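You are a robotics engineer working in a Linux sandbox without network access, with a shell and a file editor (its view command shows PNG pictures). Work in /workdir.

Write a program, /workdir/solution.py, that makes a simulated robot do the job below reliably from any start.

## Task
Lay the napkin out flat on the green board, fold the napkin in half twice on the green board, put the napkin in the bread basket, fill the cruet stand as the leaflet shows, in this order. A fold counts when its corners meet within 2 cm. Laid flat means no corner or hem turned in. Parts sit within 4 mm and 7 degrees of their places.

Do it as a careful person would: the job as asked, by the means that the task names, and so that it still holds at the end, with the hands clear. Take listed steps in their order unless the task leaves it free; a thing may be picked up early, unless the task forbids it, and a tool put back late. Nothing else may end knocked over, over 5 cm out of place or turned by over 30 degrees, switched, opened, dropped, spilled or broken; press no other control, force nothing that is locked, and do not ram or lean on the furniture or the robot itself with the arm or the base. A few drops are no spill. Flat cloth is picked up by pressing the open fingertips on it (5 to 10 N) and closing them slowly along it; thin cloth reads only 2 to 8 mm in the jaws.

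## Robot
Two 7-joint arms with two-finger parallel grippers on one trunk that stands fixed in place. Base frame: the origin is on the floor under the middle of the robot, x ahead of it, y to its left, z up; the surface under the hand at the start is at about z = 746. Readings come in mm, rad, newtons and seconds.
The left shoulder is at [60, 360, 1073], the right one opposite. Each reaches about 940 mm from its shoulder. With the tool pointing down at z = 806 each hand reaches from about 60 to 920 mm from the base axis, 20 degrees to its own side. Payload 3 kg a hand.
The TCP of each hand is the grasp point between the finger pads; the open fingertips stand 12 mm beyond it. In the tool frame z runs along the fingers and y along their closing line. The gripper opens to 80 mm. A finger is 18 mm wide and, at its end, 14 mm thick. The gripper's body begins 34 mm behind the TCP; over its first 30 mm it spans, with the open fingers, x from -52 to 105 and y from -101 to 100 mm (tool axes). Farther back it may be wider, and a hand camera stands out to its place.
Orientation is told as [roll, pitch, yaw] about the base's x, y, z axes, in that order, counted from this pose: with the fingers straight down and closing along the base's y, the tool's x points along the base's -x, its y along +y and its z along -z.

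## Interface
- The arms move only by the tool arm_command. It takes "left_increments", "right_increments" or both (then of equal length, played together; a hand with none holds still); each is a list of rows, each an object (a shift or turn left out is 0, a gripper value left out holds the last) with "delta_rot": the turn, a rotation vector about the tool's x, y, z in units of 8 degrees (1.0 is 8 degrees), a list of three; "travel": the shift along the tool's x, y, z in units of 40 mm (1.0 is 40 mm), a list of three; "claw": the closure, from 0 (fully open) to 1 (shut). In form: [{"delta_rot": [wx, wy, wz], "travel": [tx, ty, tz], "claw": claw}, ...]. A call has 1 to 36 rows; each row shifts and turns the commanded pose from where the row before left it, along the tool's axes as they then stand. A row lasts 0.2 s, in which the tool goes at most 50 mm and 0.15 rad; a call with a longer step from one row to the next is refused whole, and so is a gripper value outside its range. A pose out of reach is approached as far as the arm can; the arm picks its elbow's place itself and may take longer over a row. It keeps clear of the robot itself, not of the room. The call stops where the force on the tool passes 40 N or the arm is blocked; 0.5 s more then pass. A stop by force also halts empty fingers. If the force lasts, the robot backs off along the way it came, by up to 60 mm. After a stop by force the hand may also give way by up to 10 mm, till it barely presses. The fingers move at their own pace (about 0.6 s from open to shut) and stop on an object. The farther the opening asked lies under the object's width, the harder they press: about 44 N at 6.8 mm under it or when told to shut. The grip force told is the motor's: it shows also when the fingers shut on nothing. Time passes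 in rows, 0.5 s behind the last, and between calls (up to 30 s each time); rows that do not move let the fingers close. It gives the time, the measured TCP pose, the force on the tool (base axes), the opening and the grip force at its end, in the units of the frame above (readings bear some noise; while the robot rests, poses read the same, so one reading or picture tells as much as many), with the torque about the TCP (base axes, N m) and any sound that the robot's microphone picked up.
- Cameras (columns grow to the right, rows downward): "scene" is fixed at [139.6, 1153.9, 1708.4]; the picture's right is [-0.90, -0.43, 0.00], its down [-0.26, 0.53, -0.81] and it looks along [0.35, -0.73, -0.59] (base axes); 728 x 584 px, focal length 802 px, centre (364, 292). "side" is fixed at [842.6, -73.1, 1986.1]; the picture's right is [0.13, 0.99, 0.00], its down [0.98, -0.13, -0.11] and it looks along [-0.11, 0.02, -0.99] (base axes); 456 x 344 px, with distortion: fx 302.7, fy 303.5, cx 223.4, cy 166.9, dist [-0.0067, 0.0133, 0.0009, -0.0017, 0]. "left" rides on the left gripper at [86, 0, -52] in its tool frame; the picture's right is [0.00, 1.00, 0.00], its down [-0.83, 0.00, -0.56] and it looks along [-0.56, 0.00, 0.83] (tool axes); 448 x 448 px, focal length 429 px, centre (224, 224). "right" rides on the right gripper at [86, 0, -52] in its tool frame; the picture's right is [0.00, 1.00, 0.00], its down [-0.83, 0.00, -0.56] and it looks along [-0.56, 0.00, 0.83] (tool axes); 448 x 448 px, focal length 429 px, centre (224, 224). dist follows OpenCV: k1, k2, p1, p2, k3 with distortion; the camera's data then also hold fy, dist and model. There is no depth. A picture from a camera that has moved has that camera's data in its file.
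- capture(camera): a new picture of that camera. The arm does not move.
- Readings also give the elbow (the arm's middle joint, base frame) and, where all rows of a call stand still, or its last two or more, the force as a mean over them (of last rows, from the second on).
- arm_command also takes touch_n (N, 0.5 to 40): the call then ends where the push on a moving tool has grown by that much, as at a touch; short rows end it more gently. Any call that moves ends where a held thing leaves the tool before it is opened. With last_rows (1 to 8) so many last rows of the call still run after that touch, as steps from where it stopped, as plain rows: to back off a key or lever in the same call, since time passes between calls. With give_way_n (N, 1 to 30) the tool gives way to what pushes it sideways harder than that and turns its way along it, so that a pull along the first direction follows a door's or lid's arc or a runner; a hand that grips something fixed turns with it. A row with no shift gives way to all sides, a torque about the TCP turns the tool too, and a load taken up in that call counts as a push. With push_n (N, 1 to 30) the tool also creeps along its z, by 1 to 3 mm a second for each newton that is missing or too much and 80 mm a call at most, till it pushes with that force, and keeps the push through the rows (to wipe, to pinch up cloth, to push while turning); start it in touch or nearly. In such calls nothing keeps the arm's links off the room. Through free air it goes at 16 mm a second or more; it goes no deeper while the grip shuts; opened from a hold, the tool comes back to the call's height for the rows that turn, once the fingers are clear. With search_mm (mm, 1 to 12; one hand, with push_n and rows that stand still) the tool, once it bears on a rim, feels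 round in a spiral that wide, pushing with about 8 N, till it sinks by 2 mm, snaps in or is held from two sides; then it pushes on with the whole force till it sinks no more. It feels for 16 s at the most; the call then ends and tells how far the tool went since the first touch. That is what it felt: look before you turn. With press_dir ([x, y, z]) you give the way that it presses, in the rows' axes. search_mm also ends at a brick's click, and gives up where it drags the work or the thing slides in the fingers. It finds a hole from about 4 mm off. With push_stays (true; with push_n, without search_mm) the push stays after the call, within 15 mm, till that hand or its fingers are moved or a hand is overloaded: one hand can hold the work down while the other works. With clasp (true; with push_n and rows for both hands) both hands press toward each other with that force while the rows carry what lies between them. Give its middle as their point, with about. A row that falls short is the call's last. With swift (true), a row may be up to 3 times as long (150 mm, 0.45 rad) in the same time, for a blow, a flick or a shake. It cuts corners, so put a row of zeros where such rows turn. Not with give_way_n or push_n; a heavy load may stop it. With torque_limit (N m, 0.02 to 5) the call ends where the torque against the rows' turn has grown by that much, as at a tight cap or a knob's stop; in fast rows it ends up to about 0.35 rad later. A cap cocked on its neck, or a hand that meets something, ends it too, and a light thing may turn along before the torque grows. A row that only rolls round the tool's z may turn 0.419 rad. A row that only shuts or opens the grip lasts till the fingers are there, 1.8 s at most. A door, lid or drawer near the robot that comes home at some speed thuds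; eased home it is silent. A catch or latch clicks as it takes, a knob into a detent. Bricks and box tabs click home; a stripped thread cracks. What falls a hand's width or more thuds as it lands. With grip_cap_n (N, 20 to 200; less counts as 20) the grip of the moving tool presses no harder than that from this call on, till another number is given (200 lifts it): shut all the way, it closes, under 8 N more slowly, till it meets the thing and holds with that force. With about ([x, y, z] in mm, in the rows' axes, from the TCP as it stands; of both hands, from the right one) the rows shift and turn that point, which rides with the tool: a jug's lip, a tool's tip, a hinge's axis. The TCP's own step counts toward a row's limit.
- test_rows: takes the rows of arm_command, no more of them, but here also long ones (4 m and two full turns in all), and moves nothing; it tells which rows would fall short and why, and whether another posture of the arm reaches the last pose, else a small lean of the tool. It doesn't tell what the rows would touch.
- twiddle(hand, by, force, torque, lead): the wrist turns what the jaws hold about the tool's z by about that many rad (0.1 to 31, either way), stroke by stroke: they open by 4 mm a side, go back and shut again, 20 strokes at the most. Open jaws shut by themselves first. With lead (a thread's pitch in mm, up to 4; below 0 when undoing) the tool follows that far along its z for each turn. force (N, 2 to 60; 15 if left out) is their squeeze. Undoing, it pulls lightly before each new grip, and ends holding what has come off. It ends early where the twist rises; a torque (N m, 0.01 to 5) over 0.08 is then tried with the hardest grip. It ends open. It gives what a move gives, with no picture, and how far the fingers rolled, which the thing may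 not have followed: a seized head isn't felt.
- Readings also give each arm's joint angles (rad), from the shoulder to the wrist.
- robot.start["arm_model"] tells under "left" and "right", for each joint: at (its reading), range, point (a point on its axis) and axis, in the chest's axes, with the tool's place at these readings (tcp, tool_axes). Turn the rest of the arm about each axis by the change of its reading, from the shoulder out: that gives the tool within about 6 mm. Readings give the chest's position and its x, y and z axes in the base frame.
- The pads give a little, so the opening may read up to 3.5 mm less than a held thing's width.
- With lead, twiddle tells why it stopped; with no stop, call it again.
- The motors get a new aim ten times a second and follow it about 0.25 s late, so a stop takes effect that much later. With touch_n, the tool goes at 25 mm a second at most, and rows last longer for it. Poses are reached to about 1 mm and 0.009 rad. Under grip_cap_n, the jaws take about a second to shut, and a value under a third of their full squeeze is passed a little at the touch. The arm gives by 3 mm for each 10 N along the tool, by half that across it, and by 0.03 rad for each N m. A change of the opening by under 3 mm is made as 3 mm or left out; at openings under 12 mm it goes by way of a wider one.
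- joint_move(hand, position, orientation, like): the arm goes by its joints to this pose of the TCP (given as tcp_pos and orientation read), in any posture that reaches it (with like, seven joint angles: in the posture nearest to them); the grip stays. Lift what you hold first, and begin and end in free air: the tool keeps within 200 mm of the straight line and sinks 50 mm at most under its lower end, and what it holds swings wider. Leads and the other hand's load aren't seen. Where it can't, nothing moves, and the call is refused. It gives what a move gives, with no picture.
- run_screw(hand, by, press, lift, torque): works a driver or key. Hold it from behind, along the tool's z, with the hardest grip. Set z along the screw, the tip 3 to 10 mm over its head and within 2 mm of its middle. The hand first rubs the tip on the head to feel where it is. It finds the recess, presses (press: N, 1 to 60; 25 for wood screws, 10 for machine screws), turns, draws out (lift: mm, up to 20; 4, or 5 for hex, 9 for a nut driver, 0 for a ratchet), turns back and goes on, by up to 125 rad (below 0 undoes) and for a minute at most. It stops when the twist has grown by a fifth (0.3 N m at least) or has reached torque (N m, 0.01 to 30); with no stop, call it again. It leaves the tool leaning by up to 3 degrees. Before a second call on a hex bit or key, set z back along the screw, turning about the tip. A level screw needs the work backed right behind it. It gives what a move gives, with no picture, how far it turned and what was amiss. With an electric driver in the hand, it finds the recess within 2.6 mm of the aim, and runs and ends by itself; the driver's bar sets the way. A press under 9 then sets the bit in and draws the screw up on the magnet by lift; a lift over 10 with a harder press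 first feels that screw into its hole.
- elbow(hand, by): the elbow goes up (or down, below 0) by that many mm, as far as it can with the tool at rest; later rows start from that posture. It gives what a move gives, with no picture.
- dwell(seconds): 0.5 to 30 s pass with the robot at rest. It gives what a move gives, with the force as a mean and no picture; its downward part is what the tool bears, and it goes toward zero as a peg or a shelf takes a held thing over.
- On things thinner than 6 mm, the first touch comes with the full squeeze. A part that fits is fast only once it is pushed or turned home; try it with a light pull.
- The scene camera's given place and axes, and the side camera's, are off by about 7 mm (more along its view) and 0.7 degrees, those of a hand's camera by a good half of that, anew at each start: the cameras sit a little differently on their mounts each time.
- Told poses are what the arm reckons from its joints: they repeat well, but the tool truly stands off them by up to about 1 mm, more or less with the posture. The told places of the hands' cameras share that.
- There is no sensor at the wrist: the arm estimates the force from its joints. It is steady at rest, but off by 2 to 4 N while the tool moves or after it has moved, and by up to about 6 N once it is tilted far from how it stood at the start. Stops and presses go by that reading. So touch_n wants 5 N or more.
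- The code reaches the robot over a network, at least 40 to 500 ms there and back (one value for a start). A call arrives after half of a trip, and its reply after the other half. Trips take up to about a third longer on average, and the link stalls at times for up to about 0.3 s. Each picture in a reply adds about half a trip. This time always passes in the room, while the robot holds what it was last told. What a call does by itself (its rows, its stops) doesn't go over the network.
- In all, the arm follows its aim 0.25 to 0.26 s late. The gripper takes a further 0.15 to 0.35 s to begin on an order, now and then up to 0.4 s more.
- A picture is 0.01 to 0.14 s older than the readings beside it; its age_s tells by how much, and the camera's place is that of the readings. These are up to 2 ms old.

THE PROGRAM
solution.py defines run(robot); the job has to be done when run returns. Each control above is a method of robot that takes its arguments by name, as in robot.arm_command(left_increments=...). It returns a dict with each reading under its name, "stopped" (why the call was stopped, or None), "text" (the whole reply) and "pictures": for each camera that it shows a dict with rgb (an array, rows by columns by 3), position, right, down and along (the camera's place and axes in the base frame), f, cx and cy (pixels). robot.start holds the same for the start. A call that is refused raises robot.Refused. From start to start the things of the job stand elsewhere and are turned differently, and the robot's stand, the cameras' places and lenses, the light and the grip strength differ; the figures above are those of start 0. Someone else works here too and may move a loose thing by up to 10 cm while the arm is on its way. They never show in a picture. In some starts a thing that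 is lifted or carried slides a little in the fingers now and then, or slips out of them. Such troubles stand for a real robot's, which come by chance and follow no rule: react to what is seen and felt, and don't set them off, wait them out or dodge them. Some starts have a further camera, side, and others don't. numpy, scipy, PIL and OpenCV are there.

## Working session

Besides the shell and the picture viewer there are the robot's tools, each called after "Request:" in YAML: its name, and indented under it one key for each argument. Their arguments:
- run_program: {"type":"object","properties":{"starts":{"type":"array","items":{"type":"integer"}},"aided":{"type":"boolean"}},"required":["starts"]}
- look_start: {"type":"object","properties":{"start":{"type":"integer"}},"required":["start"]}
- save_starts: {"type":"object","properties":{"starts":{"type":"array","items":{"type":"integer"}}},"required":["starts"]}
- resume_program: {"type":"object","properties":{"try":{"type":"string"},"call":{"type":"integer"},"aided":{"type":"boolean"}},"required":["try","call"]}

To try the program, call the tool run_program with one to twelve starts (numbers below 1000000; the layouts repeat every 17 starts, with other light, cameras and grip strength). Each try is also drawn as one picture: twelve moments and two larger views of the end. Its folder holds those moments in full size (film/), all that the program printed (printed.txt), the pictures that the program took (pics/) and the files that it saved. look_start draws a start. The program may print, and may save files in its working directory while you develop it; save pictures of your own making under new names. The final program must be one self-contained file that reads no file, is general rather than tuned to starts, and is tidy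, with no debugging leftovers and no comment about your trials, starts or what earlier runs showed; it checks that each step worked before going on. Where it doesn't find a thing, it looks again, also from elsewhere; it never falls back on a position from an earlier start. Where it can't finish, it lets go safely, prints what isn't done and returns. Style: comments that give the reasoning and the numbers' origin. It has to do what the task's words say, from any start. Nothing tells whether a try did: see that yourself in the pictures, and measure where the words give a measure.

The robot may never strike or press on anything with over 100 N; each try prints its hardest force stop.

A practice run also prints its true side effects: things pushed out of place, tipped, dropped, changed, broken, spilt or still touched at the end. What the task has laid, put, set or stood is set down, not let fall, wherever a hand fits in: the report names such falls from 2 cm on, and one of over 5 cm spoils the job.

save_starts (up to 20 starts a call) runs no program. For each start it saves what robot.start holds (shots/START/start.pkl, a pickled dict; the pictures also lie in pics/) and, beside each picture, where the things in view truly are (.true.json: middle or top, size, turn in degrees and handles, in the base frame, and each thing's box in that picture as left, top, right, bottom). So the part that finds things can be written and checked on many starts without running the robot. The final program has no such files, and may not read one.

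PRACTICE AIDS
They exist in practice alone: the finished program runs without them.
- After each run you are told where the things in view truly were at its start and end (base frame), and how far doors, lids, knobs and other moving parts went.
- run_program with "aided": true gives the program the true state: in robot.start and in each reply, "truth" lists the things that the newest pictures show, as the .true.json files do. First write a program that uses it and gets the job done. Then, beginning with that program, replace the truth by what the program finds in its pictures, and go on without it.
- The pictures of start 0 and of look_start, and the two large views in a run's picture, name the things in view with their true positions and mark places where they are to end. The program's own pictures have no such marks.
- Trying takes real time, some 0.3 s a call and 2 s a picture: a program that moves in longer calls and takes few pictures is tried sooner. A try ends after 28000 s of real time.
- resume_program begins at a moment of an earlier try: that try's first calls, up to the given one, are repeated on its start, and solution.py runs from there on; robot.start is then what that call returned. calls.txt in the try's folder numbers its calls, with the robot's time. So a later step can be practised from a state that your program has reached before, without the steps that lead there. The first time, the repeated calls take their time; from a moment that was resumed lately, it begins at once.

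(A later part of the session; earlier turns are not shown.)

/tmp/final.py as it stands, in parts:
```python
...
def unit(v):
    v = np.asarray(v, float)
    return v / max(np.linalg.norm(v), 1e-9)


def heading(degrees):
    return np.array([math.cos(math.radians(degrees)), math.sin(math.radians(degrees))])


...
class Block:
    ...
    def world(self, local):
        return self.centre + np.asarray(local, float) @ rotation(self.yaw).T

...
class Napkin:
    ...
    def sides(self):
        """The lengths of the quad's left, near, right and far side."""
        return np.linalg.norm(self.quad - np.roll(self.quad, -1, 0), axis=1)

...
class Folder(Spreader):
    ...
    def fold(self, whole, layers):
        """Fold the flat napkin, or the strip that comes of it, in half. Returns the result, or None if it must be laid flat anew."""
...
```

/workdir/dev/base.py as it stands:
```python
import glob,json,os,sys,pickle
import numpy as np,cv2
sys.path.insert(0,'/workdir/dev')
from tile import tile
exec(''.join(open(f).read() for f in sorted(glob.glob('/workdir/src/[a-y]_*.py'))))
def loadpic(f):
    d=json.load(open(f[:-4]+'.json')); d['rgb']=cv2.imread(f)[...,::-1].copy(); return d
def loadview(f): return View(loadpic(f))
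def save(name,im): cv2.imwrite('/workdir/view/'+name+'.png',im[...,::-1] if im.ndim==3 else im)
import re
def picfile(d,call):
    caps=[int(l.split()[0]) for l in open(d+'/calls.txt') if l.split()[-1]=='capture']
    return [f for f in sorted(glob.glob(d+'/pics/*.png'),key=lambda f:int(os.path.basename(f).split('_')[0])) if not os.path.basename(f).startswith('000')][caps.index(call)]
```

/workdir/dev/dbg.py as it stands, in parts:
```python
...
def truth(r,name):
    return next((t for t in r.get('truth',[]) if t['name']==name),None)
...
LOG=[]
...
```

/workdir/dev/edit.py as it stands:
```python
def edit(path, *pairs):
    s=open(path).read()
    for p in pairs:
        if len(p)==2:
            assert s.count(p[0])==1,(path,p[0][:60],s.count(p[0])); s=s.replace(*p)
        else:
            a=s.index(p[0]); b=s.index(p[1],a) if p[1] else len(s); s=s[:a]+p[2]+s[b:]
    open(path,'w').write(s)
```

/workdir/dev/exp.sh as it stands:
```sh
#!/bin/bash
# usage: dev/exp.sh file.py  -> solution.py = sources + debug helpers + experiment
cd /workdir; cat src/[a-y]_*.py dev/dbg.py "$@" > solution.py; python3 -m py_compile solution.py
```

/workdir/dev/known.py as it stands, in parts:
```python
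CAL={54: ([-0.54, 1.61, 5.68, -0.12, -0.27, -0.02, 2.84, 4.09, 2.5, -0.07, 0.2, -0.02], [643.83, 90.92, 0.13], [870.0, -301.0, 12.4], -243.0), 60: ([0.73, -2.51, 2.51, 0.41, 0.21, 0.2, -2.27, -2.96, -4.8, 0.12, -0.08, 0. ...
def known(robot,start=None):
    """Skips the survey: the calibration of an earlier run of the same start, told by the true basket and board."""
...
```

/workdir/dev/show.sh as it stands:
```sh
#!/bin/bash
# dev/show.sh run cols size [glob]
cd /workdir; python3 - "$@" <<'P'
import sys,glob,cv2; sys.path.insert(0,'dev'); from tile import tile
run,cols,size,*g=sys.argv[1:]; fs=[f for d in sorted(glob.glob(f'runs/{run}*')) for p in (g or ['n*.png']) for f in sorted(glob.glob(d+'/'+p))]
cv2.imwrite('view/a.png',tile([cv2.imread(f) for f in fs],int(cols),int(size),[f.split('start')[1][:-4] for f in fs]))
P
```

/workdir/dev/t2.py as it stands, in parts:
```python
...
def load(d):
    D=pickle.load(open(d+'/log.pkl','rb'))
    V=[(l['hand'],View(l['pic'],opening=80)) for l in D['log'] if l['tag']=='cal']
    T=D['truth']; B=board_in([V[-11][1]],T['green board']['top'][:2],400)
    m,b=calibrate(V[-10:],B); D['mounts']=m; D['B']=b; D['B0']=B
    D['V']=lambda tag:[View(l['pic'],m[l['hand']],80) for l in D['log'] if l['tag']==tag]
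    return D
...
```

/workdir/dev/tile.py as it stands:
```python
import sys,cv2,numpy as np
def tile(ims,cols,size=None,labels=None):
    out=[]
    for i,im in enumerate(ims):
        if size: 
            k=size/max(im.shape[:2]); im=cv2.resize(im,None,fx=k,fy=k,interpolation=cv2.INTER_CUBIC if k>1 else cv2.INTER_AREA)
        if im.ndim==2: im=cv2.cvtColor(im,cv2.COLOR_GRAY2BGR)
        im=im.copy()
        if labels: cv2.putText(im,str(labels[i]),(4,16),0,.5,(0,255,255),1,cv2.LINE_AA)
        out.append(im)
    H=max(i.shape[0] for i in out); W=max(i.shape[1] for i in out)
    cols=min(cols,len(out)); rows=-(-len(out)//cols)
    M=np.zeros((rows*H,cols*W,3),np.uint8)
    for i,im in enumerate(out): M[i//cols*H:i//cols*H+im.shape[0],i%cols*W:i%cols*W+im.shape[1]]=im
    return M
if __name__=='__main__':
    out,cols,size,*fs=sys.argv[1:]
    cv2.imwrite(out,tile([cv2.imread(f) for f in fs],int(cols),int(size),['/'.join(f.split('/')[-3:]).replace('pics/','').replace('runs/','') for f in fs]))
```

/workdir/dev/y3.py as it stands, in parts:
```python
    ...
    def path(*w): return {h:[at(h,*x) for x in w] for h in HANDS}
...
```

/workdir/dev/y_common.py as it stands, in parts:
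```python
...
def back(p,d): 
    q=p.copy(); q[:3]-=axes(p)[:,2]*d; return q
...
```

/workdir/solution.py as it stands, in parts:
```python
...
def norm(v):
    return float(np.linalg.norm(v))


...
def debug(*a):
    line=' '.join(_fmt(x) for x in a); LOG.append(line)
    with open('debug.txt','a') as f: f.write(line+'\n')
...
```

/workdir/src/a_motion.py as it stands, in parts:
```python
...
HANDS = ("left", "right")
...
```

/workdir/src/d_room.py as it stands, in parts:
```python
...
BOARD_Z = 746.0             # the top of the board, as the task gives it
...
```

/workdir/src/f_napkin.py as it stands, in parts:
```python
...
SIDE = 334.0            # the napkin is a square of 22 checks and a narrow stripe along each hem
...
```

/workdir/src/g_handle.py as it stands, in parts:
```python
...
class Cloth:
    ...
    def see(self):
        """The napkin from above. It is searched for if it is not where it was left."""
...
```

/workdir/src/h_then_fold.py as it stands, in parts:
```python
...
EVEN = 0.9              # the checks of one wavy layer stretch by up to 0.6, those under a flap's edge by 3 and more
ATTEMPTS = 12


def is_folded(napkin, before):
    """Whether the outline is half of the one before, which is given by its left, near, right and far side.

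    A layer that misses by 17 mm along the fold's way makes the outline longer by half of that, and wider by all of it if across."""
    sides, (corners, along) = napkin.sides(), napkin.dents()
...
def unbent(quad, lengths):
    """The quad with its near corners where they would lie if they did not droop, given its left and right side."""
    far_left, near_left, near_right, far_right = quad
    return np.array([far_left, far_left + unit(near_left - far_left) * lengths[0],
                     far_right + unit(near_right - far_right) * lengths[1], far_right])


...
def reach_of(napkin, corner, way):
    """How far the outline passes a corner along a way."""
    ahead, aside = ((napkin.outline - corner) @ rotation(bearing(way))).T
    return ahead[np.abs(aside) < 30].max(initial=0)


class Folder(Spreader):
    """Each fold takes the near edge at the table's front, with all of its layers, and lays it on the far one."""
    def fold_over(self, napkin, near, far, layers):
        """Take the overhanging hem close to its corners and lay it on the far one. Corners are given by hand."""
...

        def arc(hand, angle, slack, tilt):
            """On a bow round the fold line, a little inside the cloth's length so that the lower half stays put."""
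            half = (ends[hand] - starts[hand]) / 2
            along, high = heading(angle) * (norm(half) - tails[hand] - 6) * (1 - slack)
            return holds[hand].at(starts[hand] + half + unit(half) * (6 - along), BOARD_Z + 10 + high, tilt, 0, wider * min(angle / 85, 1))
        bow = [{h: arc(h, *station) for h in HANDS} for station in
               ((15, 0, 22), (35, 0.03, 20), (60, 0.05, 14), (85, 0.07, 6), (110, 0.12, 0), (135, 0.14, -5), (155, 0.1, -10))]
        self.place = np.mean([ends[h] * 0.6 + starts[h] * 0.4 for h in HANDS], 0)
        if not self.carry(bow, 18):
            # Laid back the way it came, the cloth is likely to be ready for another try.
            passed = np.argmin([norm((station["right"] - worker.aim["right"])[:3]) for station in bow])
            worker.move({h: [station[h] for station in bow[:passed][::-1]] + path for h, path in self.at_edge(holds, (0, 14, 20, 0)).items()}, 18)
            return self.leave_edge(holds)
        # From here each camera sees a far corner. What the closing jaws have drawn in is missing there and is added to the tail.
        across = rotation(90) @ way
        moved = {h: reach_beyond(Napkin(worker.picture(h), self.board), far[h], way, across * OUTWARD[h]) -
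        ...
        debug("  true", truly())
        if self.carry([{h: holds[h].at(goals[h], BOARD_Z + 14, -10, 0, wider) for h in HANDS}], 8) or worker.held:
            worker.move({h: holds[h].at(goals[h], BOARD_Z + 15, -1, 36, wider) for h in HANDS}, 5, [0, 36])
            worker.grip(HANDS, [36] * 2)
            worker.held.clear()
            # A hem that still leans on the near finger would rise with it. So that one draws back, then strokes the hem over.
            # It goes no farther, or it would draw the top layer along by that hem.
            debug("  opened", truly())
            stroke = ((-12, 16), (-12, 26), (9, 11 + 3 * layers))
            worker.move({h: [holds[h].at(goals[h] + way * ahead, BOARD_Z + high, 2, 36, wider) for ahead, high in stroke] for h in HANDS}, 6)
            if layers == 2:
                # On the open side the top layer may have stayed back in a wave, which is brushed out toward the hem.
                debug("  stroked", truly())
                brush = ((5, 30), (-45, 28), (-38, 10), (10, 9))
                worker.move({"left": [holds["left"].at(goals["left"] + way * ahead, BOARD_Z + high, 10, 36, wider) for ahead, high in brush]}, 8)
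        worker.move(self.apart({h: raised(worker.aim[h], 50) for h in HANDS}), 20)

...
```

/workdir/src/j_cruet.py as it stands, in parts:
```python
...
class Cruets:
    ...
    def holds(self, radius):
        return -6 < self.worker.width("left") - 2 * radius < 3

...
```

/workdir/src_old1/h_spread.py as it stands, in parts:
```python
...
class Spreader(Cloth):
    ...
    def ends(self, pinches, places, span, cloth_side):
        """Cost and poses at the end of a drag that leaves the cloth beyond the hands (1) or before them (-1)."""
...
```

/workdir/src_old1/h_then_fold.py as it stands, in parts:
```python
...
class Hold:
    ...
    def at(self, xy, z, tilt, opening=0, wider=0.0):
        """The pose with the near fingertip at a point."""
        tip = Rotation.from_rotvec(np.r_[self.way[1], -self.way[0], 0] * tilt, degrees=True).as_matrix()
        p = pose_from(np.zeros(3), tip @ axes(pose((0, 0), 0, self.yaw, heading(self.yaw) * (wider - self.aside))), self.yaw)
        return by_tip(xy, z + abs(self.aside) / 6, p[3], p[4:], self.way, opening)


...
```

```bash
cd /workdir; for r in 099_start68 100_start68 101_start69; do echo "-- $r"; sed -n '/goals = {h: ends/,/def fold(self/p' runs/$r/solution.py | cut -c1-170 | grep -v "debug\|^$\|def fold"; done; cat > dev/k7.py <<'E'
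import glob,re,sys
for d in sorted(sum([glob.glob('runs/%s_*'%r) for r in sys.argv[1:]],[])):
    L=open(d+'/debug.txt').read().split('\n')
    for i,l in enumerate(L):
        if l.startswith('moved'):
            sc=next(x for x in L[i::-1] if x.startswith('scoop')); hem=next(x for x in L[i::-1] if x.startswith('hem ['))
            w=re.search(r'\[(\S+) (\S+)\] \[(\S+) (\S+)\]',sc); m=re.findall(r'-?[\d.]+',l); lay=2 if float(w[3])+float(w[4])<-7 else 1
            z=sorted(map(float,re.findall(r'-?[\d.]+',L[i+1])[2::3]))[2:] if 'true' in L[i+1] else ''
            res=''; nxt=''
            for x in L[i+1:i+14]:
                if x.startswith('folded?'): res=x[8:]
                if x.startswith('  snap') and not nxt:
                    import numpy as np
                    c=np.array(re.findall(r'-?[\d.]+',x[x.index('[['):]),float)[:12].reshape(4,3); D=np.linalg.norm(c[:,None]-c,axis=-1)
                    nxt='%.0f'%(D.max() if lay==2 else np.sort(D,1)[:,1].max())
                if x.startswith('t '): break
            print(d[5:].replace('start',''),'L%d'%lay,re.match(r'hem (\[.*?\])',hem)[1],'w',w[1],w[2],'mv',m[0],m[2],'z',z,'err',nxt,'uneven',res.split()[-1] if res else '')
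E
python dev/k7.py 099 100 101 | sort -k2,2 -s
```

```text
-- 099_start68
        goals = {h: ends[h] + aside + way * (np.clip(1.5 * moved[h][0], -24, 6) - tails[h] - (4, 14)[layers - 1]) for h in HANDS}
        if self.carry([{h: holds[h].at(goals[h], BOARD_Z + 14, -10, 0, wider) for h in HANDS}], 8) or worker.held:
            worker.move({h: holds[h].at(goals[h], BOARD_Z + 14, -5, 50, wider) for h in HANDS}, 5, [0, 50])
            worker.grip(HANDS, [50] * 2)
            worker.held.clear()
        worker.move(self.apart({h: raised(worker.aim[h], 50) for h in HANDS}), 20)
-- 100_start68
        goals = {h: ends[h] + aside + way * (np.clip(1.5 * moved[h][0], -24, 6) - tails[h] - (4, 14)[layers - 1]) for h in HANDS}
        if self.carry([{h: holds[h].at(goals[h], BOARD_Z + 14, -10, 0, wider) for h in HANDS}], 8) or worker.held:
            worker.move({h: holds[h].at(goals[h], BOARD_Z + 15, -1, 36, wider) for h in HANDS}, 5, [0, 36])
            worker.grip(HANDS, [36] * 2)
            worker.held.clear()
            # A hem that still leans on the near finger would rise with it. So that one draws back, then strokes the hem over.
            stroke = ((-12, 16), (-12, 26), (8, 12 + 3 * layers), (24, 4 + 5 * layers))
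            worker.move({h: [holds[h].at(goals[h] + way * ahead, BOARD_Z + high, 2, 36, wider) for ahead, high in stroke] for h in HANDS}, 6)
        worker.move(self.apart({h: raised(worker.aim[h], 50) for h in HANDS}), 20)
-- 101_start69
        goals = {h: ends[h] + aside + way * (np.clip(1.5 * moved[h][0], -24, 6) - tails[h] - (4, 14)[layers - 1]) for h in HANDS}
        if self.carry([{h: holds[h].at(goals[h], BOARD_Z + 14, -10, 0, wider) for h in HANDS}], 8) or worker.held:
            worker.move({h: holds[h].at(goals[h], BOARD_Z + 15, -1, 36, wider) for h in HANDS}, 5, [0, 36])
            worker.grip(HANDS, [36] * 2)
            worker.held.clear()
            # A hem that still leans on the near finger would rise with it. So that one draws back, then strokes the hem over.
            stroke = ((-12, 16), (-12, 26), (8, 12 + 3 * layers), (24, 4 + 5 * layers))
            worker.move({h: [holds[h].at(goals[h] + way * ahead, BOARD_Z + high, 2, 36, wider) for ahead, high in stroke] for h in HANDS}, 6)
            if layers == 2:
                # On the open side the top layer may have stayed back in a wave, which is brushed out toward the hem.
                brush = ((10, 28), (-45, 24), (-38, 9), (22, 8))
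                worker.move({"left": [holds["left"].at(goals["left"] + way * ahead, BOARD_Z + high, 2, 36, wider) for ahead, high in brush]}, 8)
        worker.move(self.apart({h: raised(worker.aim[h], 50) for h in HANDS}), 20)
099_68 L1 [19.7 20.2] w 1.80 1.80 mv 3.7 -2.76 z [819.0, 820.0] err 2 uneven 0.13
099_69 L1 [19.2 19.5] w 1.70 1.70 mv -0.01 -0.91 z [821.0, 824.0] err 10 uneven 0.22
099_70 L1 [19.3 19.3] w 2.20 1.70 mv -2.17 -2.58 z [829.0, 831.0] err 47 uneven 1.82
099_73 L1 [19.0 20.5] w 12.5 2.00 mv -7.2 -0.39 z [828.0, 845.0] err 37 uneven 0.25
099_78 L1 [18.6 20.4] w 1.80 1.80 mv -2.97 0.80 z [818.0, 823.0] err 29 uneven 0.54
099_80 L1 [19.4 21.1] w 1.80 1.80 mv 0.53 0.82 z [826.0, 826.0] err 6 uneven 0.18
099_81 L1 [19.3 21.2] w 1.80 2.00 mv -0.47 -2.29 z [821.0, 823.0] err 21 uneven 0.39
099_84 L1 [20.2 19.6] w 1.80 1.80 mv 0.43 -0.15 z [820.0, 823.0] err 10 uneven 0.14
100_60 L1 [15.2 14.3] w 1.80 1.80 mv 1.10 3.7 z [821.0, 822.0] err 4 uneven 0.13
100_68 L1 [14.1 12.6] w 1.60 1.80 mv 0.55 1.52 z [816.0, 821.0] err 18 uneven 0.24
100_69 L1 [14.7 13.2] w 1.70 1.70 mv 0.22 0.11 z [822.0, 824.0] err 6 uneven 1.03
100_73 L1 [14.5 14.6] w 2.00 2.00 mv 0.18 0.85 z [826.0, 826.0] err 6 uneven 3.2
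100_75 L1 [15.6 15.4] w 2.00 2.00 mv -4.1 0.69 z [820.0, 821.0] err 16 uneven 0.13
100_76 L1 [13.8 15.6] w 2.00 1.80 mv -1.45 2.41 z [814.0, 823.0] err 5 uneven 0.12
100_78 L1 [15.7 13.4] w 1.80 1.80 mv 0.72 0.25 z [808.0, 814.0] err 9 uneven 0.23
100_79 L1 [15.5 13.6] w 1.60 1.60 mv 0.40 -2.06 z [817.0, 828.0] err 14 uneven 0.19
100_80 L1 [13.4 13.0] w 1.80 1.80 mv 0.43 -3.8 z [820.0, 826.0] err 17 uneven 0.11
101_54 L1 [17.9 13.8] w 1.80 1.90 mv -1.48 -1.41 z [820.0, 833.0] err 26 uneven 1.37
101_60 L1 [14.0 15.1] w 1.80 1.80 mv 1.45 1.04 z [817.0, 822.0] err 24 uneven 0.21
101_69 L1 [15.7 14.2] w 1.70 2.00 mv -2.55 -6.6 z [821.0, 832.0] err 17 uneven 7.3
101_72 L1 [14.7 15.0] w 1.70 1.70 mv 0.78 -5.8 z [819.0, 822.0] err 24 uneven 0.21
101_73 L1 [15.1 14.6] w 2.00 2.00 mv -0.72 0.66 z [822.0, 823.0] err 13 uneven 0.19
101_75 L1 [15.4 12.0] w 2.00 2.00 mv 1.54 -7.4 z [820.0, 823.0] err 24 uneven 0.17
101_75 L1 [14.5 15.2] w 2.00 2.00 mv -2.42 -1.11 z [817.0, 822.0] err 15 uneven 0.14
101_76 L1 [16.0 13.0] w 1.60 1.70 mv -1.51 -0.35 z [813.0, 820.0] err 2 uneven 0.13
101_79 L1 [14.5 14.6] w 1.90 1.60 mv 1.34 -0.04 z [819.0, 822.0] err 7 uneven 0.13
101_80 L1 [18.1 13.7] w 1.80 1.80 mv 2.63 -9.8 z [817.0, 821.0] err 6 uneven 0.19
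101_81 L1 [15.5 16.0] w 1.80 1.80 mv 1.99 -0.36 z [821.0, 826.0] err 5 uneven 0.15
099_68 L2 [20.2 20.0] w 2.20 2.90 mv 0.50 -1.31 z [825.0, 826.0] err 13 uneven 0.13
099_69 L2 [22.1 22.7] w 3.6 2.20 mv -5.9 -2.35 z [824.0, 835.0] err 52 uneven 8.8
099_80 L2 [21.3 20.7] w 2.10 2.10 mv -1.33 1.17 z [819.0, 819.0] err 7 uneven 0.18
099_81 L2 [18.7 22.2] w 2.40 2.20 mv 3.2 -6.6 z [820.0, 825.0] err 25 uneven 0.39
099_84 L2 [20.2 22.4] w 2.40 2.20 mv -0.28 2.12 z [818.0, 825.0] err 20 uneven 0.14
100_60 L2 [20.0 18.9] w 2.60 2.20 mv -0.55 -5.5 z [823.0, 827.0] err 15 uneven 5.9
100_68 L2 [20.1 22.1] w 2.50 2.20 mv -1.62 -2.71 z [821.0, 826.0] err 17 uneven 0.24
100_69 L2 [22.0 22.9] w 2.20 2.20 mv -5.2 -0.50 z [821.0, 841.0] err 29 uneven 1.03
100_73 L2 [17.8 20.7] w 2.30 2.70 mv -4.6 -1.24 z [817.0, 822.0] err 22 uneven 3.2
100_76 L2 [18.1 17.0] w 3.0 2.20 mv -2.68 -0.32 z [810.0, 812.0] err 4 uneven 
100_78 L2 [22.1 21.9] w 2.80 2.00 mv -2.45 -2.26 z [818.0, 826.0] err 22 uneven 0.72
100_79 L2 [21.4 20.0] w 2.50 1.90 mv -1.22 -3.1 z [811.0, 842.0] err 32 uneven 0.75
100_80 L2 [19.3 23.9] w 2.30 3.1 mv -3.4 0.74 z [823.0, 824.0] err 27 uneven 0.14
101_54 L2 [18.8 22.7] w 2.40 2.40 mv 5.7 -4.0 z [817.0, 827.0] err 30 uneven 1.37
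101_60 L2 [21.4 21.0] w 2.60 2.60 mv -0.85 -2.20 z [823.0, 824.0] err 20 uneven 0.16
101_69 L2 [18.3 19.4] w 3.1 2.20 mv -0.60 -1.95 z [827.0, 830.0] err 27 uneven 7.3
101_72 L2 [18.5 19.8] w 2.30 2.30 mv -0.48 -0.02 z [814.0, 823.0] err 24 uneven 0.21
101_73 L2 [19.2 18.0] w 3.1 2.30 mv -2.62 -0.58 z [822.0, 829.0] err 21 uneven 0.19
101_75 L2 [19.3 20.4] w 2.30 2.30 mv -1.01 -3.9 z [826.0, 829.0] err 14 uneven 
101_76 L2 [18.9 20.8] w 2.50 2.40 mv -2.09 -2.62 z [824.0, 827.0] err 16 uneven 0.26
101_79 L2 [23.9 20.9] w 2.50 2.50 mv -2.67 -0.48 z [826.0, 827.0] err 9 uneven 
101_80 L2 [19.9 20.1] w 3.1 2.60 mv -0.84 -5.1 z [826.0, 828.0] err 13 uneven 
101_81 L2 [21.2 21.3] w 3.0 2.40 mv -0.60 -4.1 z [826.0, 837.0] err 26 uneven 0.58
```

```bash
cd /workdir; cat > dev/k8.py <<'E'
exec(open('/workdir/dev/base.py').read())
# hand pictures at the mid station and the scene pictures after opening
def folds(d):
    caps=[int(l.split()[0]) for l in open(d+'/calls.txt') if l.split()[-1]=='capture']
    fs=[f for f in sorted(glob.glob(d+'/pics/*.png'),key=lambda f:int(os.path.basename(f).split('_')[0])) if not os.path.basename(f).startswith('000')]
    out=[]
    for i,f in enumerate(fs):
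        if f.endswith('scene.png') and fs[i-1].endswith('right.png') and fs[i-2].endswith('left.png'): out.append((caps[i],fs[i-2:i+4]))
    return out
if __name__=='__main__':
    ims=[];lab=[]
    for a in sys.argv[1:]:
        r,s,k=a.split(':'); c,fs=folds('/workdir/runs/%s_start%s'%(r,s))[int(k)]
        nxt=next(f for f in fs[3:] if f.endswith('right.png'))
        for f in (fs[0],fs[1],nxt): ims.append(cv2.imread(f)); lab.append('%s #%d'%(a,c))
    cv2.imwrite('/workdir/view/a.png',tile(ims,6 if len(ims)>3 else 3,330,lab))
E
python dev/k8.py 103:103:0 103:103:2 103:102:0 103:105:1 103:108:1 103:110:1
```

```text
(no output)
```

View /workdir/view/a.png

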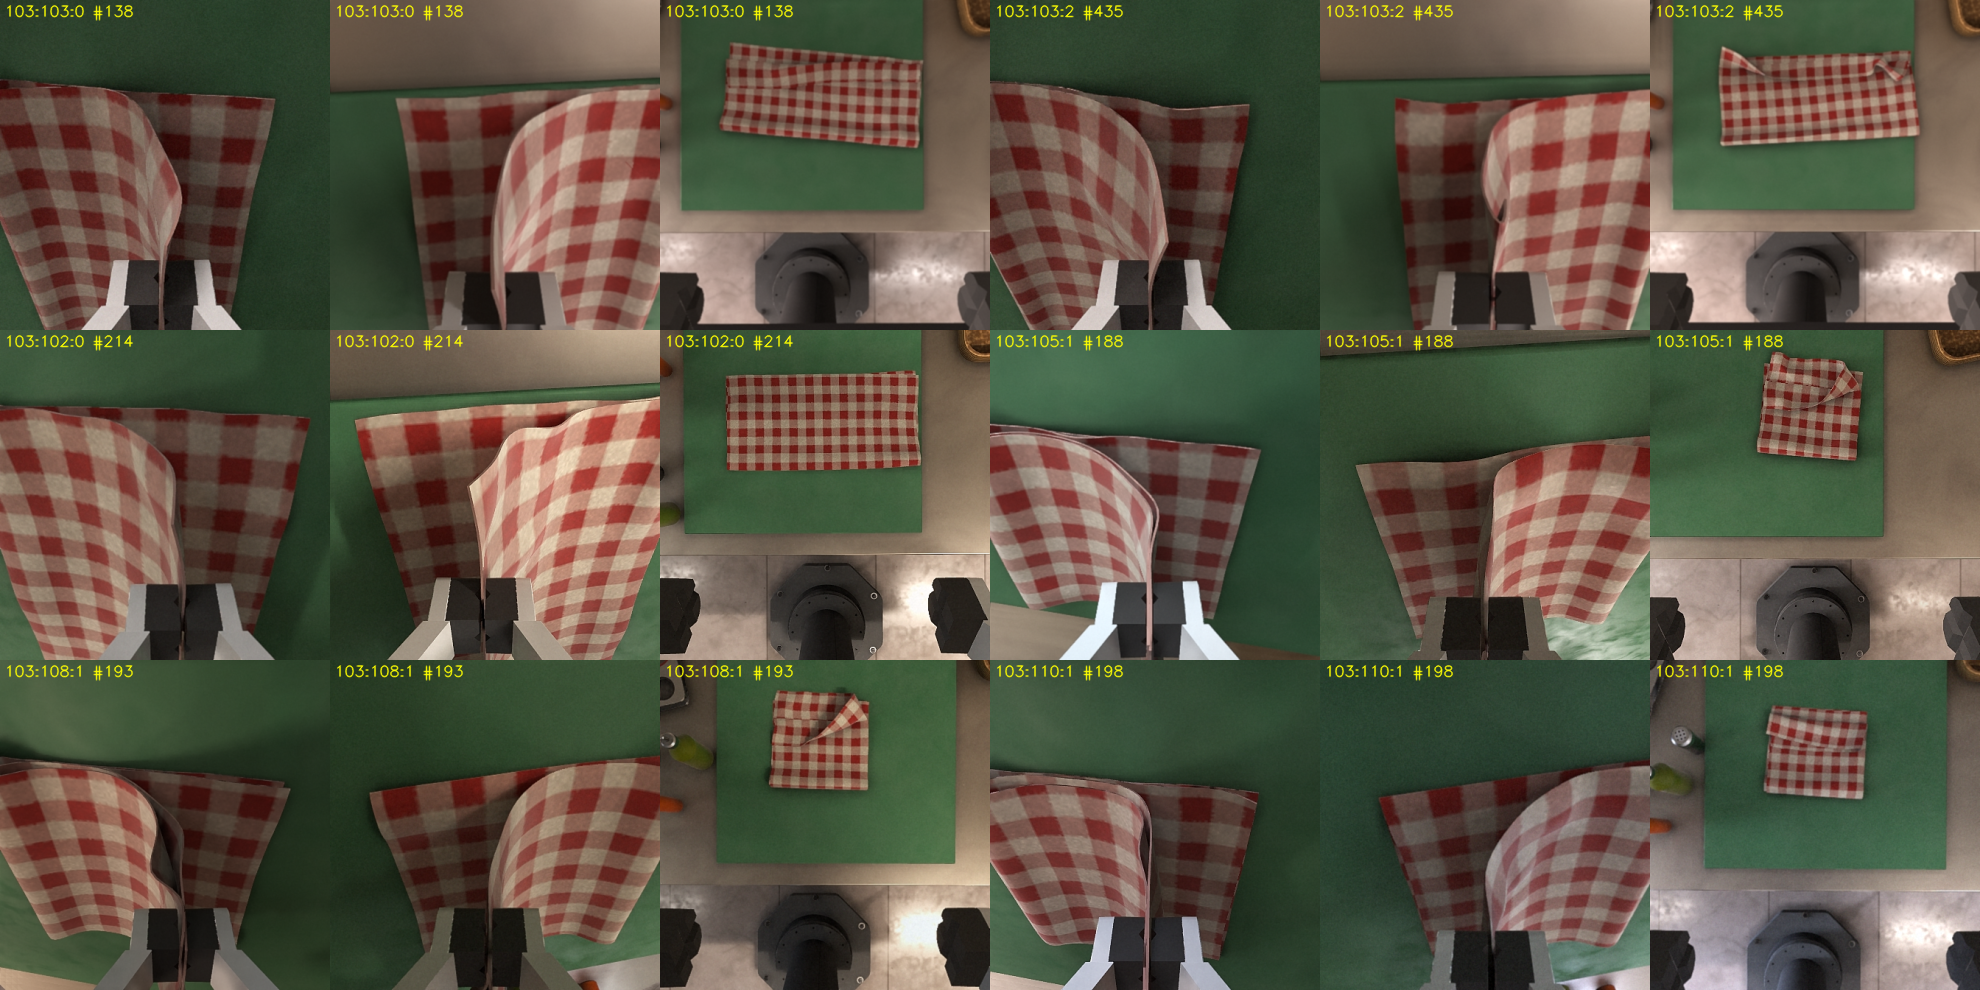

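```bash
cd /workdir; cut -c1-220 dev/known.py | head -30; cat dev/arm0.py | cut -c1-150 | head -5; for s in 103 105 110 108 104; do echo == $s; grep -B3 "^scoop" runs/103_start$s/debug.txt | grep -A1 "snap" | grep -B1 shown | grep -v "^--" | cut -c1-110; done
```

```text
CAL={54: ([-0.54, 1.61, 5.68, -0.12, -0.27, -0.02, 2.84, 4.09, 2.5, -0.07, 0.2, -0.02], [643.83, 90.92, 0.13], [870.0, -301.0, 12.4], -243.0), 60: ([0.73, -2.51, 2.51, 0.41, 0.21, 0.2, -2.27, -2.96, -4.8, 0.12, -0.08, 0.
def known(robot,start=None):
    """Skips the survey: the calibration of an earlier run of the same start, told by the true basket and board."""
    if 'arm_model' not in robot.start: ARMM.append(pickle.loads(ARM0))
    robot=Logged(robot,0); ROBOT.append(robot); A=Worker(robot)
    if start is None:
        T={t['name']:t for t in reversed(robot.start['truth'])}; g=lambda n:np.array(T[n].get('top') or T[n].get('centre') or T[n].get('middle'))[:2]
        start=min(CAL,key=lambda s:norm(g('green board')-CAL[s][1][:2])+norm(g('bread basket')-CAL[s][2][:2]))
    m,c,b,e=CAL[start]; A.mounts={'left':np.array(m[:6]),'right':np.array(m[6:])}
    A.board=Block(c[:2],c[2],(205,210),746); A.table_edge=e; A.basket=Basket(b[:2],b[2],(123,123),782); A.keep_to_board()
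    return robot,A
ARM0= b'\x80\x04\x95\xad\x06\x00\x00\x00\x00\x00\x00}\x94(\x8c\x04left\x94}\x94(\x8c\x02at\x94]\x94(G?\xb7\x0e,\x12\xad\x81\xaeG?i\xb9\x0e\xa9\xe6\xee
== 103
  snap 5 #128 0.98 [[337 117 731] [668 118 748] [667 -217 747] [333 -211 734]] 750
hem [20.4 14.9] [-262 -39] -0.93 shown [16.3 15.9]
  snap 12 #274 0.98 [[656 -218 747] [664 117 747] [338 124 743] [332 -208 722]] 753
hem [21.8 16.6] [-264 -36] -0.89 shown [6.1 11.1]
  snap 19 #425 0.97 [[663 -213 747] [666 121 752] [334 118 740] [348 -212 724]] 752
hem [17.3 14.8] [-261 -39] -0.44 shown [9.4 2.92]
== 105
  snap 4 #149 0.98 [[392 216 728] [386 -115 732] [717 -114 747] [715 222 747]] 752
hem [16.4 17.8] [-261 -40] 0.25 shown [11.7 12.4]
  snap 6 #178 0.52 [[386 84 745] [720 86 749] [719 82 747] [386 85 738]] 753
hem [16.1 19.5] [-262 -86] 1.18 shown [13.7 15.5]
  snap 12 #315 0.98 [[385 -109 743] [386 220 739] [719 212 750] [715 -118 747]] 754
hem [16.2 17.4] [-261 -35] 0.20 shown [13.9 14.1]
  snap 14 #345 0.50 [[713 73 748] [385 83 740] [388 78 739] [716 75 747]] 755
hem [20.9 18.9] [-264 -92] -0.68 shown [12.6 14.6]
== 110
  snap 7 #158 0.98 [[769 -265 747] [770 68 747] [440 68 727] [443 -264 737]] 750
hem [17.4 15.1] [-261 -39] -0.40 shown [4.1 13.1]
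  snap 9 #188 0.50 [[764 41 747] [437 39 730] [434 47 738] [764 40 752]] 761
hem [22.7 18.4] [-265 21.4] -1.45 shown [11.8 18.7]
  snap 17 #394 0.98 [[434 -263 739] [434 68 732] [761 67 747] [768 -264 747]] 752
hem [17.6 15.5] [-261 -38] -0.37 shown [15.3 11.2]
  snap 19 #424 0.50 [[766 32 747] [440 45 740] [436 28.0 735] [764 30 747]] 763
hem [22.0 20.0] [-266 21.6] -0.71 shown [9.2 18.6]
  snap 22 #454 0.51 [[766 34 747] [438 47 739] [436 29.0 734] [764 32 747]] 763
hem [20.7 20.3] [-265 24.7] -0.11 shown [10.5 15.8]
== 108
  snap 6 #153 0.98 [[713 67 761] [719 -263 748] [388 -263 731] [385 66 738]] 761
hem [15.4 18.6] [-262 -35] 0.56 shown [7.0 10.3]
  snap 8 #183 0.50 [[385 52 748] [714 50 747] [717 47 748] [386 49 748]] 755
hem [17.7 20.7] [-265 28.5] 1.02 shown [14.5 17.6]
  snap 14 #443 0.98 [[384 -265 737] [715 -244 747] [712 77 755] [384 68 736]] 755
hem [17.2 17.2] [-263 -37] 0.01 shown [16.2 6.6]
== 104
  snap 4 #121 0.98 [[713 77 747] [382 70 734] [386 -264 731] [715 -256 747]] 755
hem [18.4 18.1] [-263 -37] -0.05 shown [11.0 10.9]
  snap 6 #152 0.50 [[385 35 738] [387 51 740] [709 57 747] [715 35 747]] 763
hem [18.8 17.4] [-263 23.4] -0.47 shown [11.8 15.2]
  snap 29 #660 0.97 [[710 -275 747] [714 51 747] [389 66 737] [389 -256 723]] 752
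hem [14.3 16.2] [-260 -37] 0.33 shown [11.3 9.1]
```

```bash
cd /workdir; cat > dev/mkknown.py <<'E'
import glob,pickle,re
s=open('dev/known.py').read(); old=eval(s.split('\n')[0][4:])
for f in glob.glob('runs/10[2-9]_start*/cal.pkl')+glob.glob('runs/1[1-9][0-9]_start*/cal.pkl'):
    m,c,y,b,by,e=pickle.load(open(f,'rb')); r=lambda v:[round(float(x),2) for x in v]
    old[int(re.search(r'start(\d+)',f)[1])]=(r([*m['left'],*m['right']]),r([*c,y]),r([*b,by]),round(float(e),1))
pickle.dump(old,open('dev/cal_all.pkl','wb')); print(sorted(old))
E
python dev/mkknown.py; cat > dev/use.py <<'E'
# dev/use.py 103 105 ... : picks the calibrations that known() may choose from
import pickle,sys
a=pickle.load(open('dev/cal_all.pkl','rb')); s=open('dev/known.py').read().split('\n')
s[0]='CAL='+repr({int(k):a[int(k)] for k in sys.argv[1:]}); open('dev/known.py','w').write('\n'.join(s))
E
python dev/use.py 103 104 105 108 110
cat > /tmp/e.py <<'E'
import sys; sys.path.insert(0,'dev')
from edit import edit
edit('src/h_then_fold.py',('''        def arc(hand, angle, slack, tilt):
''','''        self.place = np.mean([ends''','''        def arc(hand, along, high, tilt):
            """A place beyond the fold line and above the board, given in lengths of the free upper half."""
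            half = (ends[hand] - starts[hand]) / 2
            free = norm(half) - tails[hand] - 6
            return holds[hand].at(starts[hand] + half + unit(half) * (6 + along * free), BOARD_Z + 10 + high * free, tilt, 0,
                                  wider * min(1 + along, 1))
        bow = [{h: arc(h, *station) for h in HANDS} for station in FOLDING]
'''),
('''- tails[h] - (4, 14)[layers - 1])''','''- tails[h] - SHORT[layers - 1])'''),
('''            stroke = ((-12, 16), (-12, 26), (9, 11 + 3 * layers))
''','''            stroke = STROKE[layers - 1]
'''),
('''ATTEMPTS = 12
''','''ATTEMPTS = 12
# The hands rise on a bow round the fold line, a little inside the cloth's length so that the lower half stays put.
# They come down on a straight line: a bow would roll the fold too far, and it does not roll back.
FOLDING = ((-0.97, 0.26, 22), (-0.79, 0.56, 20), (-0.48, 0.82, 14), (-0.08, 0.9, 8), (0.2, 0.7, 8), (0.45, 0.47, 8), (0.65, 0.28, 8))
SHORT = (4, 10)
STROKE = (((-12, 16), (-12, 26), (9, 14)), ((-12, 16), (-12, 26), (9, 17)))
'''))
E
python /tmp/e.py
cat > dev/r1.py <<'E'
def run(robot):
    T=robot.start.get('truth') or []
    b=next((t['top'] for t in T if t['name']=='green board'),None)
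    start=min(CAL,key=lambda s:norm(np.subtract(b[:2],CAL[s][1][:2]))+(abs(robot.start['time']-WHEN.get(s,0))/100)) if b else START
    robot,A=known(robot,start); C=Folder(A); C.place=A.board.world((-95,-30)); N=C.see()
    layers=1 if N.area>0.75*SIDE**2 else 2
    far_left,near_left,near_right,far_right=unbent(N.quad,(334,334)); far={'left':far_left,'right':far_right}
    C.fold_over(N,{'left':near_left,'right':near_right},far,layers)
    M=C.see(); debug('ok',is_folded(M,np.array([334,N.sides()[3],334,N.sides()[3]])),[reach_of(M,c,heading(0)) for c in far.values()])
    print('\n'.join(l[:150] for l in LOG if l.split()[0] not in('scoop',)))
WHEN={104:260,108:440}
START=103
E
dev/exp.sh dev/known.py dev/arm0.py dev/r1.py; sed -n '/SC\|scoop the\|scoop stopped/,$p' runs/103_start104/debug.txt | head -14 | cut -c1-250
```

```text
[54, 60, 68, 69, 70, 72, 73, 75, 76, 78, 79, 80, 81, 84, 85, 86, 87, 89, 91, 92, 93, 94, 96, 97, 98, 100, 102, 103, 104, 105, 106, 107, 108, 109, 110, 111, 112, 113]
scoop the right hand fell short by 21 mm [2.50 2.20] [-4.0 -4.0] [[-0.39 2.39 -2.13 0.43] [-0.77 2.76 0.06 -0.57]]
  !! 159  [left (row 12: joint 5, 6, 7 at its end (1 is at the shoulder); sh] sw [-15 -1]
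  !! 161  [left (row 1: joint 5, 6 at its end (1 is at the shoulder); short ] sw [-13 -1]
  !! 162  [left (row 1: joint 5, 6 at its end (1 is at the shoulder); short ] sw [-13 -1]
unwind left [360 500 1090 0.00 0.00 0.00] [1.03 0.52 -0.48 1.85 -2.87 -0.57 2.00] [128 -445 -198 -90 15.1 -4.7]
  !! 163  [left (row 3: joint 5, 6, 7 at its end (1 is at the shoulder); sho] sw [-11 -1]
  !! 164  [left (row 1: joint 5, 6, 7 at its end (1 is at the shoulder); sho] sw [-11 -1]
  !! 165  [left (row 1: joint 5, 6, 7 at its end (1 is at the shoulder); sho] sw [-11 -1]
unwind left [360 500 1090 0.00 0.00 0.00] [1.10 0.30 -0.69 2.10 -2.84 -0.57 2.09] [101 -358 -160 -73 13.7 -5.1]
  !! 166  [left (row 1: joint 6, 7 at its end (1 is at the shoulder); short ] sw [-11 -1]
  snap 7 #169 0.50 [[382 33 732] [379 44 735] [708 56 747] [713 35 747]] 763
hem [20.5 21.0] [-265 19.9] 0.18 shown [14.2 16.3]
slide [549 -34] [584 -28.7] 0.18 [[467 -37] [674 -30]]
  !! 170  [left (row 1: joint 6, 7 at its end (1 is at the shoulder); short ] sw [-11 -1]
```

Request:
resume_program:
  try: "runs/103_start103"
  call: 128
  aided: true

```text
start 103: the program ran to its end; ended at 330 s after 23 calls; force stops 0; side effects: none; picture: runs/104_start103/film.png
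truly, at the start (base frame, mm): napkin middle [517.0, -332.0, 754.0], its own corners [[572.0, -309.0, 740.0], [622.0, -347.0, 741.0], [497.0, -435.0, 741.0], [394.0, -251.0, 741.0]], 38% lying open; green board top [595.0, -10.0, 746.0], turned 90.0 degrees; bread basket top [823.0, -386.0, 745.0], turned -80.0 degrees; cruet stand middle [721.0, 329.0, 796.0], turned -103.0 degrees; oil cruet middle [627.0, 480.0, 810.0], turned 80.0 degrees; chilli oil bottle middle [576.0, 228.0, 789.0], turned 62.0 degrees; vinegar cruet middle [504.0, 257.0, 810.0], turned 108.0 degrees; salt shaker middle [414.0, 334.0, 773.0], turned -135.0 degrees; toothpick holder middle [581.0, 392.0, 771.0], turned 175.0 degrees; pepper shaker middle [517.0, 369.0, 773.0], turned 29.0 degrees; cruet stand leaflet middle [940.0, 272.0, 873.0], turned -89.0 degrees
truly, at the end (base frame, mm): napkin middle [597.0, -54.0, 747.0], its own corners [[663.0, 116.0, 753.0], [664.0, 118.0, 748.0], [688.0, -215.0, 747.0], [691.0, -209.0, 747.0]], 51% lying open; green board top [595.0, -10.0, 746.0], turned 90.0 degrees; bread basket top [823.0, -386.0, 745.0], turned -80.0 degrees; cruet stand middle [721.0, 329.0, 796.0], turned -103.0 degrees; oil cruet middle [627.0, 480.0, 810.0], turned 80.0 degrees; chilli oil bottle middle [576.0, 228.0, 789.0], turned 62.0 degrees; vinegar cruet middle [504.0, 257.0, 810.0], turned 108.0 degrees; salt shaker middle [414.0, 334.0, 773.0], turned -135.0 degrees; toothpick holder middle [581.0, 392.0, 771.0], turned 175.0 degrees; pepper shaker middle [517.0, 369.0, 773.0], turned 29.0 degrees
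  snap 1 #3 0.98 [[337 117 731] [668 118 748] [667 -217 747] [333 -211 734]] 750
moved {left:[-9.1 -3.3] right:[2.25 -0.08]} {left:15.2 right:14.6} {left:[669 117] right:[670 -216]}
  true [[593 114 814] [660 117 748] [659 -217 747] [604 -207 821]]
  opened [[663 116 753] [664 118 748] [688 -215 747] [691 -209 747]]
  snap 2 #23 0.51 [[663 116 753] [664 118 748] [688 -215 747] [691 -209 747]] 757
folded? [1.96 0.14] [-0.31 2.08] [2.27 1.94 4.4 1.58] 2.71 0.13
ok True [0.53 22.7]
```

```bash
cd /workdir; ls -t runs | head -3
```

```text
104_start103
103_start109
103_start102
```

```bash
cd /workdir; cat > dev/r2.py <<'E'
PICS=[]
def watch(A,C,folding):
    """After every station of a fold: both hands' pictures and the truth."""
    move=A.move
    def shot(tag):
        for h in HANDS:
            r=ROBOT[0].capture(camera=h); im=r['pictures'][h]['rgb'][...,::-1].copy(); cv2.putText(im,tag,(4,20),0,.7,(0,255,255),2)
            cv2.imwrite('m%02d%s.png'%(len(PICS),h[0]),im)
        PICS.append(tag); t=truth(r,'napkin'); debug(' @',len(PICS)-1,tag,A.at('left')[[0,2]],A.at('right')[[0,2]],t and np.array(t['own_corners']))
    def moved(paths,*a,**k):
        if not folding[0] or len(paths)<2: return move(paths,*a,**k)
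        n=len(np.atleast_2d(paths['left']))
        if n==1 or len(a)>1: r=move(paths,*a,**k); shot('one'); return r
        first=4 if n>5 else n
        for i,j in [(0,first)]+[(i,i+1) for i in range(first,n)]:
            if r:=move({h:p[i:j] for h,p in paths.items()},*a,**k): return r
            shot('%d/%d'%(j,n))
    A.move=moved
    scoop=C.scoop
    def scoop2(*a):
        r=scoop(*a); folding[0]=True; return r
    C.scoop=scoop2; over=C.fold_over
    def over2(*a):
        over(*a); folding[0]=False
    C.fold_over=over2
def run(robot):
    robot,A=known(robot,START); C=Folder(A); C.place=A.board.world((-95,-30)); N=C.see(); watch(A,C,[False])
    far_left,near_left,near_right,far_right=unbent(N.quad,(334,334)); far={'left':far_left,'right':far_right}
    C.fold_over(N,{'left':near_left,'right':near_right},far,1)
    M=C.see()
    if is_folded(M,np.array([334,N.sides()[3],334,N.sides()[3]])): debug(C.fold(M,2) is not None)
    print('\n'.join(l[:130] for l in LOG if l.split()[0] not in('scoop','slide','true','opened','stroked')))
START=103
E
dev/exp.sh dev/known.py dev/arm0.py dev/r2.py
```

```text
(no output)
```

Request:
resume_program:
  try: "runs/103_start103"
  call: 128
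  aided: true

```text
start 103: the program ran to its end; ended at 424 s after 101 calls; force stops 0; side effects: none; picture: runs/105_start103/film.png
truly, at the start (base frame, mm): napkin middle [517.0, -332.0, 754.0], its own corners [[572.0, -309.0, 740.0], [622.0, -347.0, 741.0], [497.0, -435.0, 741.0], [394.0, -251.0, 741.0]], 38% lying open; green board top [595.0, -10.0, 746.0], turned 90.0 degrees; bread basket top [823.0, -386.0, 745.0], turned -80.0 degrees; cruet stand middle [721.0, 329.0, 796.0], turned -103.0 degrees; oil cruet middle [627.0, 480.0, 810.0], turned 80.0 degrees; chilli oil bottle middle [576.0, 228.0, 789.0], turned 62.0 degrees; vinegar cruet middle [504.0, 257.0, 810.0], turned 108.0 degrees; salt shaker middle [414.0, 334.0, 773.0], turned -135.0 degrees; toothpick holder middle [581.0, 392.0, 771.0], turned 175.0 degrees; pepper shaker middle [517.0, 369.0, 773.0], turned 29.0 degrees; cruet stand leaflet middle [940.0, 272.0, 873.0], turned -89.0 degrees
truly, at the end (base frame, mm): napkin middle [585.0, -11.0, 749.0], its own corners [[660.0, 71.0, 748.0], [655.0, 70.0, 750.0], [664.0, 66.0, 747.0], [658.0, 69.0, 747.0]], 26% lying open; green board top [595.0, -10.0, 746.0], turned 90.0 degrees; bread basket top [823.0, -386.0, 745.0], turned -80.0 degrees; cruet stand middle [721.0, 329.0, 796.0], turned -103.0 degrees; oil cruet middle [627.0, 480.0, 810.0], turned 80.0 degrees; chilli oil bottle middle [576.0, 228.0, 789.0], turned 62.0 degrees; vinegar cruet middle [504.0, 257.0, 810.0], turned 108.0 degrees; salt shaker middle [414.0, 334.0, 773.0], turned -135.0 degrees; toothpick holder middle [581.0, 392.0, 771.0], turned 175.0 degrees; pepper shaker middle [517.0, 369.0, 773.0], turned 29.0 degrees
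  snap 1 #3 0.98 [[337 117 731] [668 118 748] [667 -217 747] [333 -211 734]] 750
 @ 0 4/7 [493 899] [495 901] [[491 115 905] [660 116 748] [659 -217 747] [495 -206 912]]
 @ 1 5/7 [536 870] [537 871] [[532 115 876] [660 116 748] [659 -217 747] [537 -206 883]]
 @ 2 6/7 [572 836] [573 837] [[570 115 842] [660 116 748] [659 -217 747] [574 -206 849]]
 @ 3 7/7 [602 808] [602 810] [[595 114 813] [660 116 748] [659 -217 747] [603 -206 821]]
moved {left:[-9.2 -3.4] right:[2.03 -0.84]} {left:14.6 right:14.6} {left:[669 117] right:[669 -216]}
 @ 4 one [638 772] [656 773] [[638 113 778] [664 118 749] [682 -216 747] [662 -206 783]]
 @ 5 one [654 772] [672 774] [[665 117 753] [667 119 748] [687 -215 747] [690 -209 747]]
 @ 6 3/3 [663 771] [681 774] [[665 117 753] [667 119 748] [687 -215 747] [690 -209 747]]
 @ 7 one [663 822] [681 823] [[665 117 753] [667 119 748] [687 -215 747] [690 -209 747]]
  snap 2 #42 0.51 [[665 117 753] [667 119 748] [687 -215 747] [690 -209 747]] 758
folded? [1.14 0.76] [-0.83 2.38] [2.02 1.73 5.4 1.50] 3.0 0.15
hem [-316 -149] [-11.9 125] 86 shown [-316 -149]
  snap 3 #52 0.49 [[337 84 745] [338 87 741] [668 79 747] [662 83 747]] 757
hem [17.2 14.0] [-260 12.5] -1.12 shown [15.5 15.1]
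  snap 4 #60 0.50 [[332 79 736] [335 82 733] [664 70 747] [658 74 747]] 757
hem [21.7 20.4] [-266 9.2] -0.45 shown [13.0 18.2]
 @ 8 4/7 [489 895] [489 896] [[489 76 901] [489 73 899] [659 62 747] [653 66 747]]
 @ 9 5/7 [528 866] [528 868] [[528 76 872] [528 73 871] [659 62 747] [653 66 747]]
 @ 10 6/7 [564 834] [563 835] [[563 75 840] [563 72 839] [659 62 747] [653 66 747]]
 @ 11 7/7 [593 808] [592 808] [[592 74 814] [591 71 812] [660 62 747] [653 66 747]]
moved {left:[-5.1 -11.3] right:[-2.62 2.24]} {left:20.6 right:19.5} {left:[664 74] right:[662 -98]}
 @ 12 one [627 773] [630 773] [[629 69 778] [628 66 778] [660 65 747] [654 69 749]]
 @ 13 one [644 773] [647 774] [[660 71 748] [654 70 750] [664 66 747] [657 69 747]]
 @ 14 3/3 [652 775] [654 776] [[660 71 748] [654 70 750] [664 66 747] [657 69 747]]
 @ 15 one [651 821] [655 826] [[660 71 748] [655 70 750] [664 66 747] [658 69 747]]
  snap 5 #101 0.26 [[660 71 748] [655 70 750] [664 66 747] [658 69 747]] 770
folded? [2.18 5.0] [5.4 4.9] [3.9 4.2 3.6 6.3] 1.45 0.47
beyond [2.57 14.6]
True
```

```bash
cd /workdir; dev/show.sh 105_ 8 245 'm*l.png' 'm*r.png'
```

```text
(no output)
```

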